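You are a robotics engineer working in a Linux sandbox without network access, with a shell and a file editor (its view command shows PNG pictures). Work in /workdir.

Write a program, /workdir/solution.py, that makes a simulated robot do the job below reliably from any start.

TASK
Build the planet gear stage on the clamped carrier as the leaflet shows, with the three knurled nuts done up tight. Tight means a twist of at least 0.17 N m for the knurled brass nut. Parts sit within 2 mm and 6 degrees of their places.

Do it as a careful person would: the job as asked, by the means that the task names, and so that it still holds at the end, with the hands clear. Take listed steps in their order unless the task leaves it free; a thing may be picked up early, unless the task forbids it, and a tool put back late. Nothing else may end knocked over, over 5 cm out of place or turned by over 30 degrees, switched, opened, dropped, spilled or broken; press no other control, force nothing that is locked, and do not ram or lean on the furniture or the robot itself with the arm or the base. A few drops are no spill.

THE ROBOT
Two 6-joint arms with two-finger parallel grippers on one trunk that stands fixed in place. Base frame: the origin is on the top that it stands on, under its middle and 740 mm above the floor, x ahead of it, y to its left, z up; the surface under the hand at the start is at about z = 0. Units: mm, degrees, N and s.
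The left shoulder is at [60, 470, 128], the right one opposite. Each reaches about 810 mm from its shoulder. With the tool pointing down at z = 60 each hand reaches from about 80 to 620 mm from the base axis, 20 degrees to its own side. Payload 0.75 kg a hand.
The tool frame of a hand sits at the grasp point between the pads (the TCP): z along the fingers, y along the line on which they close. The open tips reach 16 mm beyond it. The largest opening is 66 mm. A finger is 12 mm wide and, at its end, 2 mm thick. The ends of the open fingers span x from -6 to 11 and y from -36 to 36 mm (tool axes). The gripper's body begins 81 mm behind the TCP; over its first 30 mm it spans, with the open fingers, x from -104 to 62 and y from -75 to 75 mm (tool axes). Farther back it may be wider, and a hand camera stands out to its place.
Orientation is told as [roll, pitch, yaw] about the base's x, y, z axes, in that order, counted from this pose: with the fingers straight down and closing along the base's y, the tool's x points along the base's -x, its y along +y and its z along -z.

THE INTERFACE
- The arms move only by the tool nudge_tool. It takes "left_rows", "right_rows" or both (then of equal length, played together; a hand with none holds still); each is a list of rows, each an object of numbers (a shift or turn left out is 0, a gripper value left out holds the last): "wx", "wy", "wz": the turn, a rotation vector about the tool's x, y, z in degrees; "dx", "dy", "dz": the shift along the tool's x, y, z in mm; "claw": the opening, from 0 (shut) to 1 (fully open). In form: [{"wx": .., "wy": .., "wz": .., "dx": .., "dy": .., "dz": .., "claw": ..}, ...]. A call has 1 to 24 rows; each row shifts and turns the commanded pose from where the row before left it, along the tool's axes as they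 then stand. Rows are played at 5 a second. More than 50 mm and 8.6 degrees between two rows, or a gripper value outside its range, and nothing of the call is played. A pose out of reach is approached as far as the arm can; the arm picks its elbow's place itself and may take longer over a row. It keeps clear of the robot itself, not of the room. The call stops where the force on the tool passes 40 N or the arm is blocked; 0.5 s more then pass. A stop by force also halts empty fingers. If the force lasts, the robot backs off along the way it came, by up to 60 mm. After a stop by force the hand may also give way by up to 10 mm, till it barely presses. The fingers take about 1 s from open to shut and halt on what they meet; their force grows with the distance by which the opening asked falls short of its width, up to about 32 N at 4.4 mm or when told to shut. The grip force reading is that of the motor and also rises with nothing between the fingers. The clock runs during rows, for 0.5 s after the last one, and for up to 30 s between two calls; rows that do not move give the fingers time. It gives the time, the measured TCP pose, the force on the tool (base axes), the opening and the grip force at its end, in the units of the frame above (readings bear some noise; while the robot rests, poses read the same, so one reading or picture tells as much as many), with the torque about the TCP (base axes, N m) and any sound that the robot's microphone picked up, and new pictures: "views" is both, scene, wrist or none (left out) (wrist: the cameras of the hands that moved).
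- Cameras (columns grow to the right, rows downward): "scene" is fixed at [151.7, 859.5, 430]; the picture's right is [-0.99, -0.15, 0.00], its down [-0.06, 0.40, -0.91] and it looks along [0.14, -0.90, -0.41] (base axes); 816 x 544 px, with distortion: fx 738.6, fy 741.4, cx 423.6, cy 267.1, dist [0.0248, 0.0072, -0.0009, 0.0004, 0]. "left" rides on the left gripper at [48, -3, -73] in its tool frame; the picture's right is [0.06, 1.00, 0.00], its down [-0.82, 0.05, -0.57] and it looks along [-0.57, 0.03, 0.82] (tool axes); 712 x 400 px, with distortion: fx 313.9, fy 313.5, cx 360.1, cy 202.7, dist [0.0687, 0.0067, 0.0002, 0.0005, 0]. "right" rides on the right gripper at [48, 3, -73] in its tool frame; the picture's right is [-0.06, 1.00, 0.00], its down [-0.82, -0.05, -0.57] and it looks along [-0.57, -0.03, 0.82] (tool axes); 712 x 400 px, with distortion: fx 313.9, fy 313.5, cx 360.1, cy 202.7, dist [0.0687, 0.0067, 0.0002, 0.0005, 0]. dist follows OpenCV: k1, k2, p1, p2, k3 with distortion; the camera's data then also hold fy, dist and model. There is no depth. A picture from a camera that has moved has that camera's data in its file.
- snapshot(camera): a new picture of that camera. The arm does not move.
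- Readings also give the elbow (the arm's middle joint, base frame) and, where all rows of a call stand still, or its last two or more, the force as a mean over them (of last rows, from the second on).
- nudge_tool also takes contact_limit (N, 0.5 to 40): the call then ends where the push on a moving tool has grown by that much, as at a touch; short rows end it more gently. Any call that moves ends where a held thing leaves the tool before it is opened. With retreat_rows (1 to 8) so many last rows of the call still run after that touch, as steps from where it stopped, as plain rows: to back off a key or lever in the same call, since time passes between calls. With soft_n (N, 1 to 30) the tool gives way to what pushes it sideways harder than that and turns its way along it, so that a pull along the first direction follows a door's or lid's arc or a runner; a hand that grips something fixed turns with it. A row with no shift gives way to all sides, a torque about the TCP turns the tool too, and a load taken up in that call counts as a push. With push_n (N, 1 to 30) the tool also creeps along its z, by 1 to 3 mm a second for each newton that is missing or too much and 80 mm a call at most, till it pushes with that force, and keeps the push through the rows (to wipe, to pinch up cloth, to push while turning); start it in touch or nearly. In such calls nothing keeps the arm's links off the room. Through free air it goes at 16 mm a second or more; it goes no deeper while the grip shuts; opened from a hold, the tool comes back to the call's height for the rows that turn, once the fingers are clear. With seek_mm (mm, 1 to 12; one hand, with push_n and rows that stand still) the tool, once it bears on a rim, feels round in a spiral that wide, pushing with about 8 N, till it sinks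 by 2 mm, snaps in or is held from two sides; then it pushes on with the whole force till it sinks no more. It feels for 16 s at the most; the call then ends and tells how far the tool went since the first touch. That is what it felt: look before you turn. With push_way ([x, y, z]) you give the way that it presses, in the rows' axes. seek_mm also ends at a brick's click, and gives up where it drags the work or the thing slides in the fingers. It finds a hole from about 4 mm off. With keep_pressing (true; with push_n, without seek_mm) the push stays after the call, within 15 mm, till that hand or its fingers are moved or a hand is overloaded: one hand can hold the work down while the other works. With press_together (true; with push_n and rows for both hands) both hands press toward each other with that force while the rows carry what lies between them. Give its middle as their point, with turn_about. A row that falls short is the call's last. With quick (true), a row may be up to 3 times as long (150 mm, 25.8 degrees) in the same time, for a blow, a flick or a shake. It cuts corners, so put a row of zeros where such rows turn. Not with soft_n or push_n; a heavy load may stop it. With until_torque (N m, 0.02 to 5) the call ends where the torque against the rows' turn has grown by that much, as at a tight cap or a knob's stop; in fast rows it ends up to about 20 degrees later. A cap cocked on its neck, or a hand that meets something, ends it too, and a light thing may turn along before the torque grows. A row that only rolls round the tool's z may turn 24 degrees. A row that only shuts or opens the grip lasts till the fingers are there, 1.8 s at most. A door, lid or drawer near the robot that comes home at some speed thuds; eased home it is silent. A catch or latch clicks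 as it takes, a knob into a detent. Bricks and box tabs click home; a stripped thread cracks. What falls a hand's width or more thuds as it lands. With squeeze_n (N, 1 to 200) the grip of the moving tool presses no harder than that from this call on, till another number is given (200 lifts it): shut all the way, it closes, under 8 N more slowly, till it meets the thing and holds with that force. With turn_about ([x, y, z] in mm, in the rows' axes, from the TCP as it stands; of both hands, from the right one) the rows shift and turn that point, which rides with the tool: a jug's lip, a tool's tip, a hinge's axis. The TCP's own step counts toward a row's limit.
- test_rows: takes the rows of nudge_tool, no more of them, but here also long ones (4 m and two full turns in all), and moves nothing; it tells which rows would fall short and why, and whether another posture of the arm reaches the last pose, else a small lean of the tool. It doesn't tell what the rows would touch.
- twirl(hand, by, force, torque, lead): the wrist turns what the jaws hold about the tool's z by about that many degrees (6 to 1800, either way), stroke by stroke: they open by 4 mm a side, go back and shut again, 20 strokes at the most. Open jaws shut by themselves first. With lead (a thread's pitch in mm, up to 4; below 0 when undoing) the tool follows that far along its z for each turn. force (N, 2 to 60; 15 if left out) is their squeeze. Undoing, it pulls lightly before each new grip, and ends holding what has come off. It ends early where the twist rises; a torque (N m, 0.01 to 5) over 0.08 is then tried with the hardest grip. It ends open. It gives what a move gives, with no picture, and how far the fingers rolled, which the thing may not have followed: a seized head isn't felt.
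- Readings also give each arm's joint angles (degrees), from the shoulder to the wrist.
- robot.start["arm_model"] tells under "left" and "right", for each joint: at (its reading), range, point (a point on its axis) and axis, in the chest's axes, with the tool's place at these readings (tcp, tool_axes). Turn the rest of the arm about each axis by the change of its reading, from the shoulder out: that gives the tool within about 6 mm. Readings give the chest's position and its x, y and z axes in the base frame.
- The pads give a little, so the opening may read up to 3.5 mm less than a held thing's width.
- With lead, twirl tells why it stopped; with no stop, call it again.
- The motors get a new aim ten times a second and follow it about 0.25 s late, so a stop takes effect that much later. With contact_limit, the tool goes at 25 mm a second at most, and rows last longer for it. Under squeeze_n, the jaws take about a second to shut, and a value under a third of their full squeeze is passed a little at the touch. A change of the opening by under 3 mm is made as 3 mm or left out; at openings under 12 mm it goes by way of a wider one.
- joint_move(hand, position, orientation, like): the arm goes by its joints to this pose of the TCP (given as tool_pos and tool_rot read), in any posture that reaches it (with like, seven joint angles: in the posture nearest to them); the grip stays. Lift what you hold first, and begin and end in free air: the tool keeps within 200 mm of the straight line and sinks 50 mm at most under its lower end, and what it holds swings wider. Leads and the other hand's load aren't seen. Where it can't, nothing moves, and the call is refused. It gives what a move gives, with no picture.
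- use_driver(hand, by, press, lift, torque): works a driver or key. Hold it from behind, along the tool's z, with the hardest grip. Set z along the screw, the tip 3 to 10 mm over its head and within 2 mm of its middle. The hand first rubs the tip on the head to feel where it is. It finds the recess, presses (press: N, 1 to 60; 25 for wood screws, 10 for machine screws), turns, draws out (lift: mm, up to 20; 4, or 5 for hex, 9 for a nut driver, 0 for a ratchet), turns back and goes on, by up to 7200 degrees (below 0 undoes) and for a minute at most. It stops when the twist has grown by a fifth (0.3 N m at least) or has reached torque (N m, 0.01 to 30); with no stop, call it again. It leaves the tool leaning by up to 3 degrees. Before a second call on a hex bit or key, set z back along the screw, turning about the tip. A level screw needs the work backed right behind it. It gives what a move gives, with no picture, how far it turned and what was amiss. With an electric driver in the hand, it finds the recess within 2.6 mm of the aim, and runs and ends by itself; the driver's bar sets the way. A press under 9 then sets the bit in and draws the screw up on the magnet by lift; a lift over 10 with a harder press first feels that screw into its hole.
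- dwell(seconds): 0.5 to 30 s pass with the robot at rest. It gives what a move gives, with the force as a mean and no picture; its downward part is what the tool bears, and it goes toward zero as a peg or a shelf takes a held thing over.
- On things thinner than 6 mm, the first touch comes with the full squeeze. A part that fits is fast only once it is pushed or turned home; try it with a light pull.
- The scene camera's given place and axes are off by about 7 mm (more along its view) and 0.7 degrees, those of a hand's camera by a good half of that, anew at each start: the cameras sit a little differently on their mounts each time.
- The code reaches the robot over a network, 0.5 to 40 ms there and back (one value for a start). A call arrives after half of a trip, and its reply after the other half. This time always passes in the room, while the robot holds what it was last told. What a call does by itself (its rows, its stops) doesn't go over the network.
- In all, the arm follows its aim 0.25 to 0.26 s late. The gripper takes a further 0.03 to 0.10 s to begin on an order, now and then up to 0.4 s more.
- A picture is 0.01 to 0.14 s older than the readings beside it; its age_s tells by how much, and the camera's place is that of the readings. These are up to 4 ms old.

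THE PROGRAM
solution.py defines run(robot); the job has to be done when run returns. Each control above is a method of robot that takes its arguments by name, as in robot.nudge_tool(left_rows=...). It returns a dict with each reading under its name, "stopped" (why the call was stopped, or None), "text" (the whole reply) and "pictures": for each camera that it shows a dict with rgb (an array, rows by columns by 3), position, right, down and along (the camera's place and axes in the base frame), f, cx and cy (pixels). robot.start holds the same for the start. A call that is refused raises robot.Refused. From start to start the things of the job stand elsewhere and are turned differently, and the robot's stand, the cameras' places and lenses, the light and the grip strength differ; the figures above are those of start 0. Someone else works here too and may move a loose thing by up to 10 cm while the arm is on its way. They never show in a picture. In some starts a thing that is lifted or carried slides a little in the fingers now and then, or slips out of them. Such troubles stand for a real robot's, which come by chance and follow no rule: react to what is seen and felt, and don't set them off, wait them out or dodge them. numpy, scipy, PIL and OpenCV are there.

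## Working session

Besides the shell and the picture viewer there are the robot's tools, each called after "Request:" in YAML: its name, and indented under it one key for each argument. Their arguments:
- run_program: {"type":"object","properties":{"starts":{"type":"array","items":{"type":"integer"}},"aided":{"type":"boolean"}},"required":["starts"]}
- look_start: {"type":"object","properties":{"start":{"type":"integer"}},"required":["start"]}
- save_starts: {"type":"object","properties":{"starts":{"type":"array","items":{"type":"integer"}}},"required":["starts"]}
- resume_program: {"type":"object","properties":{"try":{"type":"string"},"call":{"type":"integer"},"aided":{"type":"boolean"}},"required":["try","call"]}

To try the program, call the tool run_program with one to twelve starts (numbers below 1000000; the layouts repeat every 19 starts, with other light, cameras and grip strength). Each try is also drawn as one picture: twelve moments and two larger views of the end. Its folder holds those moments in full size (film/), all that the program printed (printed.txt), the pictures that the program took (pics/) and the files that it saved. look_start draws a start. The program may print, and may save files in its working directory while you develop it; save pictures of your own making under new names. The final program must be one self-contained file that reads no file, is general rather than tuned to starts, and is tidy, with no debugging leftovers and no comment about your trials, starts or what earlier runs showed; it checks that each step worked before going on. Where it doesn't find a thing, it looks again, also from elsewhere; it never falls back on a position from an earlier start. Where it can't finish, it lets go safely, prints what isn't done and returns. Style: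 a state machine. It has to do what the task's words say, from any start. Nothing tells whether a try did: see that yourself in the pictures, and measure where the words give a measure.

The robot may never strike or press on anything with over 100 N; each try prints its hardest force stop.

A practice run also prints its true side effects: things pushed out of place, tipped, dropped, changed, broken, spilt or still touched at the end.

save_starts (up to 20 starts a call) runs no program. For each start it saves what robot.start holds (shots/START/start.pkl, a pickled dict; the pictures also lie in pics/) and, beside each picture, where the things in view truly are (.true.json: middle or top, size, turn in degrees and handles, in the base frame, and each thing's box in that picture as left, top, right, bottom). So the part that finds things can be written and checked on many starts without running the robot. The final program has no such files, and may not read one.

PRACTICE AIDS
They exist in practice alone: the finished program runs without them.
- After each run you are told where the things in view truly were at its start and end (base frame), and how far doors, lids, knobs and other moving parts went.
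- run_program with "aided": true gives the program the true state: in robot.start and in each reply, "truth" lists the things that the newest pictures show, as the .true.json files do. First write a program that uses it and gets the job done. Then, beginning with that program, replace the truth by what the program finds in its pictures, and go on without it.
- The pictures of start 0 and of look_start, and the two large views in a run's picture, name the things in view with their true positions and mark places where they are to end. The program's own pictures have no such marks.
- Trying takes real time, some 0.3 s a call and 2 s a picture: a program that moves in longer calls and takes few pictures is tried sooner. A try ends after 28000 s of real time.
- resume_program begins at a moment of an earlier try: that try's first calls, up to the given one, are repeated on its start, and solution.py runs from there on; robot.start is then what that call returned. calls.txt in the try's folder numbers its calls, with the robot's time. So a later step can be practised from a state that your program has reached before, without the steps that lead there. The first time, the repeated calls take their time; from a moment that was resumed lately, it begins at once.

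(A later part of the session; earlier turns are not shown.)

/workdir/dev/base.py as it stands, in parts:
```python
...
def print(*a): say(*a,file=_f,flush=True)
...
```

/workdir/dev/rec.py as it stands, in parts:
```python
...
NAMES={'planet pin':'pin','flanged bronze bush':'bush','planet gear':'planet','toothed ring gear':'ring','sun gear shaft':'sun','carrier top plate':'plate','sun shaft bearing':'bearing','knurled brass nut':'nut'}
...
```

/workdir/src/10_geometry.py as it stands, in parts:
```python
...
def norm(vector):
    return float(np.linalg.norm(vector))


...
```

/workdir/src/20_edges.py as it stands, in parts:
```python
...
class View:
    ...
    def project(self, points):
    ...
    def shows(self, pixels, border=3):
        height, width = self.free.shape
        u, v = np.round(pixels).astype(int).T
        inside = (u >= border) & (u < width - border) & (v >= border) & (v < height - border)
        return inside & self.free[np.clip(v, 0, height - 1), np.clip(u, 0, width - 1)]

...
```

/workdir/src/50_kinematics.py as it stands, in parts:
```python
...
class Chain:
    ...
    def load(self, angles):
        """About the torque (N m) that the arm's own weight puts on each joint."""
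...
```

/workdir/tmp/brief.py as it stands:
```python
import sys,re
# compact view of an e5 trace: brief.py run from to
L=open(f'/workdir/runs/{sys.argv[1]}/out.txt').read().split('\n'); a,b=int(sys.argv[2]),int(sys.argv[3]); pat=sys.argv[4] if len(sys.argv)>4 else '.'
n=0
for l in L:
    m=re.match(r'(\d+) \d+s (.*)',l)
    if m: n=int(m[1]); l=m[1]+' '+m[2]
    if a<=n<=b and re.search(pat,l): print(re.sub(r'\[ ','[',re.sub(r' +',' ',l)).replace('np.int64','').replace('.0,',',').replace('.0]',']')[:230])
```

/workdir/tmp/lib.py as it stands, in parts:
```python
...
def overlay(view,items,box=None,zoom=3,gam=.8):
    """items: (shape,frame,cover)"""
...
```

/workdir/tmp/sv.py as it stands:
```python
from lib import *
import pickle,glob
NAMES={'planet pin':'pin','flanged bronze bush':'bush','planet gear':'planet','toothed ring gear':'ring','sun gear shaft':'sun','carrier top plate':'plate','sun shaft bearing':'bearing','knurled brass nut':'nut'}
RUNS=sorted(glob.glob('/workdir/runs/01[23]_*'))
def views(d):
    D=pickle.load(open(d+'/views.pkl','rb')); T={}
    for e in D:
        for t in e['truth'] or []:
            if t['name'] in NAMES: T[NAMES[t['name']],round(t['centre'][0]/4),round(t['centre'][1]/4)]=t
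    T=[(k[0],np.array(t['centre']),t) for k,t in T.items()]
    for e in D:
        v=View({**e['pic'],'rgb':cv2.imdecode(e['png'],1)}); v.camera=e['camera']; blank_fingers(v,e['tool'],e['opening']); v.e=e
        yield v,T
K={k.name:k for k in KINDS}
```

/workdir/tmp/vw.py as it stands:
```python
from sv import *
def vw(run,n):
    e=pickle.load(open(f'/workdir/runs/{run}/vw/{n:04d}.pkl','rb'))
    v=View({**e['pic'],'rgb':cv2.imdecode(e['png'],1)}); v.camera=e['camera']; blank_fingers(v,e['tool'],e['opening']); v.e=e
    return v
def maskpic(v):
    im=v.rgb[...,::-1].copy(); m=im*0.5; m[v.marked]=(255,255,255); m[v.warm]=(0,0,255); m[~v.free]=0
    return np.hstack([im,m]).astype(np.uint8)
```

View /workdir/tmp/a.png

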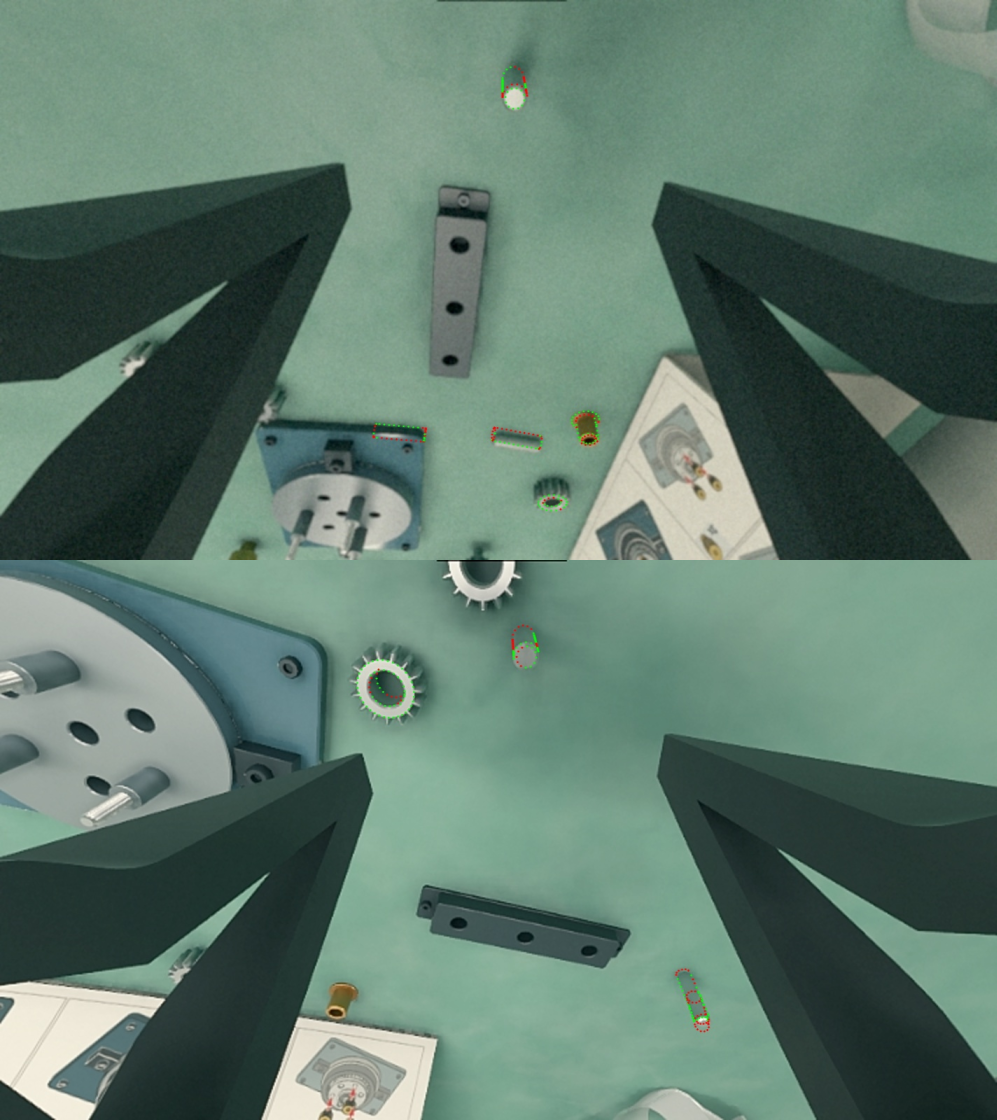

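```bash
cd /workdir; grep -l "slipped\|left the tool" runs/0{0,1}[0-9]_*/out.txt 2>/dev/null | grep -v 018_ | while read f; do echo $f; grep -n -B4 -A1 "slipped\|left the tool" $f | head -14 | cut -c1-200; done
```

```text
runs/010_start25/out.txt
157-  File "solution.py", line 1046, in run
158-    try: x.do(slot,xy,yaw+30*(slot.kind is PLATE))
159-         ~~~~^^^^^^^^^^^^^^^^^^^^^^^^^^^^^^^^^^^^^
160-  File "solution.py", line 953, in do
161:    if a.opening<3: raise Blocked('slipped')
162-                    ^^^^^^^^^^^^^^^^^^^^^^^^
163:<run_path>.Blocked: slipped
164-
runs/015_start103/out.txt
149-130 349s     probe twist 0.06 Tz 0.06 open 20.5 q6 114.1 87.00 [52.0, 74.0] miss [-4.4 -5.7 -1.3] []
150-132 351s     probe twist -0.13 Tz -0.14 open 18.2 q6 107.9 88.00 [52.0, 74.0] miss [-6.8 -7.8 -1.1] []
151-134 353s     probe twist -0.26 Tz -0.27 open 16.0 q6 102.7 91.00 [52.0, 74.0] miss [-8.6 -8.4 -1.1] []
152-136 356s     probe twist 0.10 Tz 0.11 open 14.6 q6 99.4 94.00 [52.0, 74.0] miss [-9.7 -8.8 -1. ] []
153:137 357s   STOP stopped in row 3 (left hand): the held thing left the tool; the commanded pose is now the measured one []
154-138 358s     probe twist -0.05 Tz -0.04 open 0.0 q6 93.9 116.00 [52.0, 74.0] miss [-13.5 -10.8  -0.7] []
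--
303-274 614s     probe twist 0.21 Tz 0.21 open 22.0 q6 110.6 -68.00 [52.0, 74.0] miss [-3.2 -3.1 -3. ] []
304-276 616s     probe twist -0.02 Tz -0.01 open 21.1 q6 104.5 -68.00 [52.0, 74.0] miss [-4.3 -3.8 -2.9] []
305-278 618s     probe twist 0.16 Tz 0.16 open 20.9 q6 100.2 -68.00 [52.0, 74.0] miss [-5.4 -4.2 -2.9] []
306-280 620s     probe twist 0.14 Tz 0.15 open 20.3 q6 95.1 -68.00 [52.0, 74.0] miss [-6.7 -4.4 -3. ] []
307:282 623s   STOP stopped in row 1 (left hand): the held thing left the tool; the commanded pose is now the measured one []
308-282 623s     probe twist -0.01 Tz -0.02 open 0.0 q6 89.4 -68.00 [52.0, 74.0] miss [-15.9  -9.   -3. ] []
--
runs/015_start96/out.txt
114-99 314s   see car 0.49 n701 [-0. -0. -0.  0.] 
115-99 314s   placed 0.66 n154 [-0.4 -0.9 -0.3  0.2 -0.   0. ] TRUE [150.   0.] [52.0, 74.0] t0 y78.0
116-100 317s   dip r [-0.6  0.4  0.2]  F [ 1.7 -0.8  3.1]
117-101 318s   grip 0 -> 22.3
118:104 332s   STOP stopped in row 3 (right hand): the held thing left the tool; the commanded pose is now the measured one []
119-104 332s   roll 328 False twist -0.00 open 0.0 z 78.6 F [0.5 2.  1. ]
--
135-124 360s     probe twist 0.23 Tz 0.20 open 22.0 q6 -130.8 -55.00 [52.0, 74.0] miss [ 4.5  1.3 -0.2] []
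136-126 362s     probe twist 0.03 Tz 0.00 open 20.9 q6 -124.5 -55.00 [52.0, 74.0] miss [ 6.1  1.4 -0.3] []
137-128 365s     probe twist 0.16 Tz 0.17 open 20.6 q6 -120.4 -55.00 [52.0, 74.0] miss [ 7.   1.2 -0.1] []
138-130 367s     probe twist 0.07 Tz 0.10 open 7.0 q6 -115.3 -55.00 [52.0, 74.0] miss [14.1  1.6 -0.8] []
139:131 368s   STOP stopped in row 3 (right hand): the held thing left the tool; the commanded pose is now the measured one []
140-132 370s     probe twist -0.02 Tz 0.04 open 0.0 q6 -110.0 -55.00 [52.0, 74.0] miss [15.9  0.4 -0.5] []
--
```

```bash
cd /workdir; python tmp/brief.py 018_start114 108 150 'PLAN|SETBACK|found|truly|DROPPED|see part' | cut -c1-200; python tmp/brief.py 018_start123 100 250 'PLAN|SETBACK|found|truly|DROPPED|see part' | cut -c1-200 | tail -40
```

```text
116 PLAN sun right cost 0.0 at [395.5 -343. ] tilt 0 score 2.52 lean 0 
117 found []
117 truly [([397, -341, 27], 0)]
117 see part 0.62 n86 [0.1 -0.2 -0.1 -0. ] TRUE [397. -341.] [0, 54] t0 y-100.0
118 see part 0.62 n131 [0.1 0.7 -0.3 -0. ] TRUE [397. -341.] [0, 54] t0 y-100.0
119 see part 0.69 n154 [0.1 0.2 -0.3 -0. ] TRUE [397. -341.] [0, 54] t0 y-100.0
124 DROPPED sun [384.4 -259.7 153.8]
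124 SETBACK 1 it slipped from the fingers at [384.4 -259.7 153.8]
126 found [('bush', 0, 0.72, [472, -118]), ('sun', 90, 0.58, [360, -265])]
126 truly [([356, -266, 14], 90)]
126 PLAN sun right cost 7.1 at [359.6 -264.7] tilt 90 score 0.33 lean 36 -> [344. -272.] tilt 0 lean 54
127 found [('sun', 90, 0.5, [351, -260])]
127 truly [([356, -266, 14], 90)]
127 SETBACK 2 it was not where it had been seen at [294.2 -204.5 110.2]
128 found [('bush', 0, 0.8, [240, -109]), ('bush', 0, 0.74, [471, -116]), ('sun', 90, 0.62, [355, -264])]
128 truly [([356, -266, 14], 90)]
128 PLAN sun right cost 7.2 at [355.4 -264. ] tilt 90 score 0.37 lean 40 -> [344. -272.] tilt 0 lean 50
130 found [('bush', 0, 0.8, [240, -110])]
130 truly [([356, -266, 14], 90)]
130 SETBACK 3 it was not where it had been seen at [274.3 -203.5 100.6]
131 found [('bush', 0, 0.73, [241, -113]), ('planet', 0, 0.62, [190, -0]), ('sun', 90, 0.52, [358, -268]), ('sun', 90, 0.48, [302, -116])]
131 truly [([356, -266, 14], 90)]
131 PLAN sun right cost 9.4 at [357.9 -268.5] tilt 90 score 0.27 lean 52 -> [344. -272.] tilt 0 lean 38
131 SETBACK 4 the right hand cannot reach [264. -201. 116.] at [326.6 -333.2 247.7]
133 PLAN sun right cost 9.4 at [357.9 -268.5] tilt 90 score 0.27 lean 52 -> [344. -272.] tilt 0 lean 38
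133 SETBACK 5 the right hand cannot reach [264. -201. 116.] at [326.5 -332.8 264.5]
135 PLAN sun right cost 9.4 at [357.9 -268.5] tilt 90 score 0.27 lean 52 -> [344. -272.] tilt 0 lean 38
135 SETBACK 6 the right hand cannot reach [264. -201. 116.] at [327.9 -331.7 277.5]
137 PLAN sun right cost 9.4 at [357.9 -268.5] tilt 90 score 0.27 lean 52 -> [344. -272.] tilt 0 lean 38
137 SETBACK 7 the right hand cannot reach [264. -201. 116.] at [328.8 -330.5 290.9]
139 PLAN sun right cost 9.4 at [357.9 -268.5] tilt 90 score 0.27 lean 52 -> [344. -272.] tilt 0 lean 38
139 SETBACK 8 the right hand cannot reach [264. -201. 116.] at [330. -329.4 304.6]
141 PLAN sun right cost 9.4 at [357.9 -268.5] tilt 90 score 0.27 lean 52 -> [344. -272.] tilt 0 lean 38
141 SETBACK 9 the right hand cannot reach [264. -201. 116.] at [330.7 -327.6 317.5]
143 PLAN sun right cost 9.4 at [357.9 -268.5] tilt 90 score 0.27 lean 52 -> [344. -272.] tilt 0 lean 38
143 SETBACK 10 the right hand cannot reach [264. -201. 116.] at [332.3 -326.2 330.3]
145 PLAN sun right cost 9.4 at [357.9 -268.5] tilt 90 score 0.27 lean 52 -> [344. -272.] tilt 0 lean 38
145 SETBACK 11 the right hand cannot reach [264. -201. 116.] at [333.5 -325.2 343.5]
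147 PLAN sun right cost 9.4 at [357.9 -268.5] tilt 90 score 0.27 lean 52 -> [344. -272.] tilt 0 lean 38
147 SETBACK 12 the right hand cannot reach [264. -201. 116.] at [335.2 -324.1 356.6]
147 SETBACK 13 the right hand cannot reach [335. -324. 372.] at [335.2 -324.1 356.6]
147 SETBACK 14 the right hand cannot reach [335. -324. 372.] at [335.2 -324.1 356.6]
177 found [('planet', 90, 0.53, [299, -329])]
177 truly [([299, -345, 13], 108)]
178 found [('sun', 90, 0.54, [309, -336])]
178 truly [([299, -345, 13], 108)]
178 PLAN sun right cost 11.9 at [308.6 -335.9] tilt 90 score 0.29 lean 52 -> [280. -336.] tilt 0 lean 38
181 found [('sun', 90, 0.6, [327, -351])]
181 truly [([299, -345, 13], 108)]
181 see part 0.43 n158 [-2.4 1.1 -0.1 1. ] 
182 see part 0.35 n258 [-0.5 0.9 -0.1 0.2] TRUE [299. -345.] [-14, 39] t108 y44.0
183 see part 0.34 n270 [-0.6 0.2 -3. -0.5] TRUE [299. -345.] [-14, 39] t108 y44.0
186 SETBACK 11 the fingers did not close on it at [345. -369.4 19. ]
186 PLAN sun right cost 14.4 at [317.7 -343.3] tilt 90 score 0.64 lean 28 -> [280. -336.] tilt 4 lean 58
188 found [('sun', 90, 0.56, [317, -343])]
188 truly [([298, -344, 13], 108)]
188 SETBACK 12 it was not where it had been seen at [381. -377.4 118.8]
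189 found [('planet', 90, 0.52, [305, -340])]
189 truly [([298, -344, 13], 108)]
190 found [('planet', 90, 0.5, [300, -339])]
190 truly [([298, -344, 13], 108)]
191 found [('planet', 90, 0.56, [301, -331])]
191 truly [([298, -344, 13], 108)]
192 found [('pin', 90, 0.74, [435, 110]), ('bush', 0, 0.55, [422, 59]), ('pin', 0, 0.4, [406, 80]), ('pin', 0, 0.37, [416, 97])]
192 truly [([298, -344, 13], 108)]
193 found []
193 truly [([298, -344, 13], 108)]
194 found []
194 truly [([298, -344, 13], 108)]
196 found [('planet', 0, 0.7, [521, 232]), ('pin', 0, 0.65, [181, 273])]
196 truly [([298, -344, 13], 108)]
197 found [('pin', 90, 0.76, [426, 98]), ('planet', 0, 0.76, [246, 245]), ('planet', 0, 0.71, [519, 230]), ('bush', 0, 0.67, [326, 326]), ('bush', 0, 0.56, [414, 50])]
197 truly [([298, -344, 13], 108)]
198 found [('planet', 0, 0.79, [526, 230]), ('pin', 90, 0.68, [432, 97]), ('bush', 0, 0.55, [420, 46])]
198 truly [([298, -344, 13], 108)]
199 found [('planet', 0, 0.75, [245, 245])]
199 truly [([298, -344, 13], 108)]
200 found []
200 truly [([298, -344, 13], 108)]
200 NOPLAN sun []
200 SETBACK 16 it was not found at [239.5 38.9 242.1]
202 END 4 it was not found
```

```bash
cd /workdir; rm -f tmp/a.png; cd tmp; cat > t1.py <<'E'
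from vw import *
rows=[]
for run,ns in (('018_start114',(126,127,128,130,131)),('018_start123',(177,178,181,188,190))):
    row=[]
    for n in ns:
        v=vw(run,n); t=[t for t in v.e['truth'] if t['name']=='sun gear shaft'][0]
        if n in(126,177): print(t)
        c=v.project(np.array(t['centre'],float)); s=45*v.focal[0]/norm(np.array(t['centre'])-v.eye)
        im=overlay(v,[],box=(c[0]-s,c[1]-s,c[0]+s,c[1]+s),zoom=260)
        row.append(cv2.resize(im,(260,260)))
    rows.append(np.hstack(row))
cv2.imwrite('a.png',np.vstack(rows))
E
python t1.py
```

```text
{'name': 'sun gear shaft', 'centre': [356.0, -266.0, 14.0], 'size': [27.0, 27.0, 54.0], 'yaw': -126.0, 'tilt': 90, 'foot_top_z': [-4.0, 32.0]}
{'name': 'sun gear shaft', 'centre': [299.0, -345.0, 13.0], 'size': [27.0, 27.0, 54.0], 'yaw': 44.0, 'tilt': 108, 'foot_top_z': [-14.0, 39.0]}
```

View /workdir/tmp/a.png

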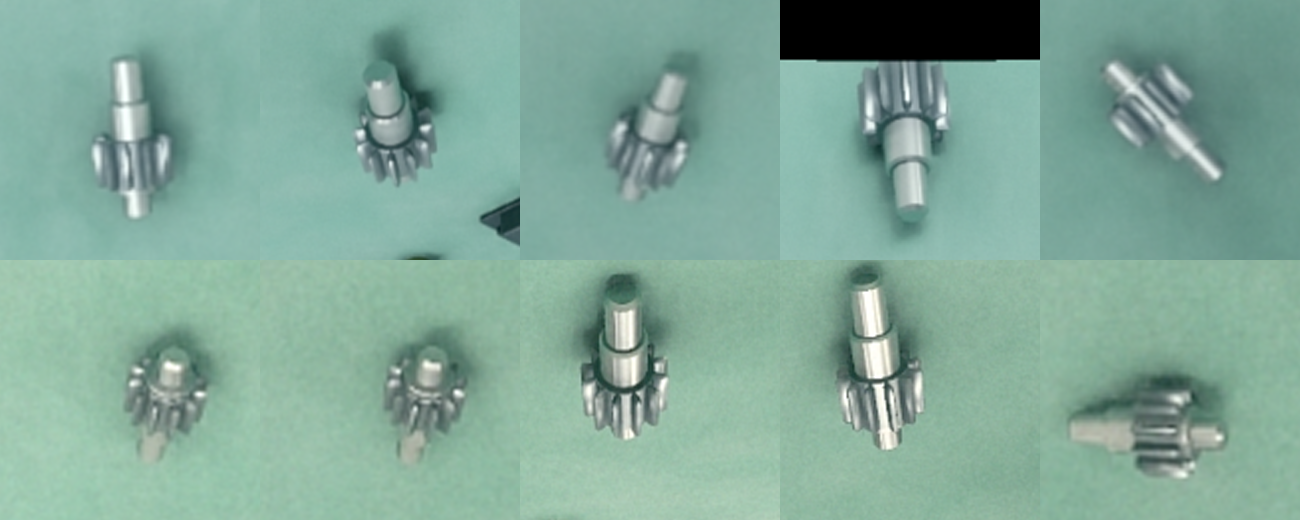

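```bash
cd /workdir; rm -rf old/src_v3; cp -r src old/src_v3; cat src/10_geometry.py src/30_fingers.py | grep -n "^def \|^[A-Z_, ]* = " ; sed -n '/^def finger_points/,/^def /p' src/30_fingers.py; grep -n "BODY" -A4 src/30_fingers.py | head -20; cat src/00_head.py
```

```text
3:UP = np.array([0.0, 0.0, 1.0])
4:TOOL_DOWN = np.diag([-1.0, 1.0, -1.0])
7:def rot(vector):
12:def rotvec(matrix):
17:def pose(rotation=None, position=(0, 0, 0)):
25:def upright(x, y, z=0.0, yaw=0.0):
29:def shifted(frames, by):
36:def spun(frame, angle, about):
41:def stepped(frame, step):
46:def step_between(a, b):
51:def inverse(frame):
55:def apply(frame, points):
59:def apply_all(frames, points):
64:def polar(radius, angle):
68:def bearing_of(vector):
72:def yaw_of(frame):
76:def tilt_of(frames):
80:def lean_of(tools):
84:def wrap(angle, period=360.0):
88:def norm(vector):
92:def dot(a, b):
96:def unit(vectors):
102:FULL_OPENING = 66.0
103:TIP = 16.0                                  # how far the fingertips reach beyond the TCP
104:TIP_FRONT, TIP_BACK = 8.4, -1.45            # where a fingertip's end lies along x
105:FRONT_EDGE = np.array([0.201, 0.436, -1.0])
106:BACK_EDGE = np.array([-0.362, 0.101, -1.0])
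107:BODY = np.array([(x, y * side, z) for side in (-1, 1) for x, y, z in (
113:def finger_corners(opening):
119:def finger_shape(opening):
127:def finger_points(opening):
137:def blank_fingers(view, tool, opening):
151:def camera_mount(view, tool, opening):
def finger_points(opening):
    """Points all over both fingers."""
    outer, front, back = finger_corners(opening)
    sections = []
    for height in (0, 5, 11, 18, 26, 35, 46, 60):
        a, b = outer + height * FRONT_EDGE, back + height * BACK_EDGE
        sections += [np.linspace(a, (b[0], a[1], a[2]), 3), np.linspace((a[0], b[1], a[2]), b, 3)]
    return np.vstack([np.vstack(sections) * (1, side, 1) for side in (-1, 1)])


def blank_fingers(view, tool, opening):
8:BODY = np.array([(x, y * side, z) for side in (-1, 1) for x, y, z in (
9-    (62, 15, -70), (62, 20, -100), (40, 25, -70), (25, 45, -65), (25, 75, -65), (0, 75, -65), (-30, 75, -65),
10-    (-30, 45, -65), (-55, 25, -85), (-80, 25, -88), (-104, 25, -88), (-104, 25, -135), (-30, 75, -105),
11-    (25, 75, -105), (40, 30, -150), (-50, 30, -150), (35, 40, -200), (-35, 40, -200))], float)
12-
"""Builds the planet gear stage on the clamped carrier."""

from dataclasses import dataclass, replace
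from enum import Enum, auto
from functools import cached_property

import cv2
import numpy as np
from scipy.spatial.transform import Rotation
```

```bash
cd /workdir/tmp; cat > t2.py <<'E'
from vw import *
import collections
seen=collections.defaultdict(set)
for run in sorted(glob.glob('/workdir/runs/018_*')):
    for f in sorted(glob.glob(run+'/vw/*.pkl')):
        e=pickle.load(open(f,'rb'))
        for t in e['truth'] or []:
            if t['name'] in NAMES and t['tilt']>3: seen[run[-3:],NAMES[t['name']],t['tilt'],tuple(np.round(np.array(t['centre'])/4)*4)].add(int(f[-8:-4]))
for k,v in seen.items(): print(k[:3],np.array(k[3]),sorted(v))
E
python t2.py
```

```text
('114', 'pin', 90) [384. 160.   4.] [43, 56, 64, 81, 90, 105, 117, 126, 127, 128, 130, 131]
('114', 'sun', 90) [ 356. -264.   16.] [126, 127, 128, 130, 131]
('117', 'pin', 90) [472. -40.   4.] [40, 51, 53, 68, 85, 95, 107, 122, 130, 144, 157, 166, 167, 168, 183, 197, 205, 206, 220, 228, 229, 247, 248, 256]
('117', 'bush', 34) [ 336. -272.   16.] [85, 95, 107, 122, 130, 144, 157, 166, 167, 168, 183, 197, 205, 206, 220]
('117', 'planet', 180) [ 512. -120.    8.] [130, 144, 157, 166, 167, 168, 183, 197, 205, 206, 220, 228, 229, 247, 248, 256]
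('117', 'sun', 90) [ 456. -264.   16.] [166, 167, 168]
('117', 'nut', 65) [ 416. -272.   12.] [183, 197, 205, 206, 220, 228, 229, 247, 248, 256]
('117', 'bush', 102) [ 320. -264.    8.] [228, 229, 247, 248, 256]
('117', 'nut', 90) [ 208. -248.   12.] [256]
('121', 'pin', 90) [344. 280.   4.] [41, 57, 70, 79, 94, 102, 116, 129, 138, 139, 152, 160, 161, 174, 182, 183, 208, 218, 233, 245]
('121', 'bush', 101) [172. 520.   8.] [79, 94, 102, 116, 129, 138, 139, 152, 160, 161, 174, 182, 183, 208, 218, 233, 245]
('121', 'nut', 180) [468. -52.  12.] [218, 233, 245]
('123', 'pin', 90) [424.  88.   4.] [38, 52, 64, 79, 87, 100, 109, 110, 111, 123, 132, 133, 134, 135, 136, 137, 138, 139, 140, 142, 143, 144, 145, 146, 147, 148, 149, 150, 152, 153, 160, 167, 174, 177, 178, 181, 188, 189, 190, 191, 192, 193, 194, 196, 197, 198, 199, 200]
('123', 'sun', 108) [ 308. -352.   12.] [132, 133, 134, 135, 136, 137, 138, 139, 140, 142, 143, 144, 145, 146, 147, 148, 149, 150, 152, 153]
('123', 'sun', 108) [ 308. -348.   12.] [160]
('123', 'sun', 108) [ 304. -348.   12.] [167]
('123', 'sun', 108) [ 300. -344.   12.] [174, 177, 178, 181]
('123', 'sun', 108) [ 296. -344.   12.] [188, 189, 190, 191, 192, 193, 194, 196, 197, 198, 199, 200]
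```

```bash
cd /workdir; rm -f tmp/a.png; cd tmp; cat > t1.py <<'E'
from vw import *
cases=[('117','bush',34),('117','bush',102),('117','nut',65),('117','nut',90),('121','bush',101),('121','nut',180),('121','pin',90),('123','pin',90),('117','planet',180),('114','pin',90)]
out=[]
for r,name,tilt in cases:
    best=None
    for f in sorted(glob.glob(f'/workdir/runs/018_start{r}/vw/*.pkl')):
        e=pickle.load(open(f,'rb'))
        T=[t for t in e['truth'] or [] if NAMES.get(t['name'])==name and t['tilt']==tilt]
        if not T: continue
        v=vw('018_start'+r,int(f[-8:-4])); c=np.array(T[0]['centre'],float); p=v.project(c)
        if not v.shows(p[None],20)[0]: continue
        d=norm(c-v.eye)
        if best is None or d<best[0]: best=(d,v,p,f[-8:-4])
    if best is None: out.append(np.zeros((260,260,3),np.uint8)); continue
    d,v,c,n=best; s=40*v.focal[0]/d
    im=cv2.resize(overlay(v,[],box=(c[0]-s,c[1]-s,c[0]+s,c[1]+s),zoom=260),(260,260))
    cv2.putText(im,f'{r} {n} {name} {tilt} d{d:.0f}',(3,15),0,.5,(0,0,0)); out.append(im)
cv2.imwrite('a.png',np.vstack([np.hstack(out[:5]),np.hstack(out[5:])]))
E
python t1.py
```

```text
(no output)
```

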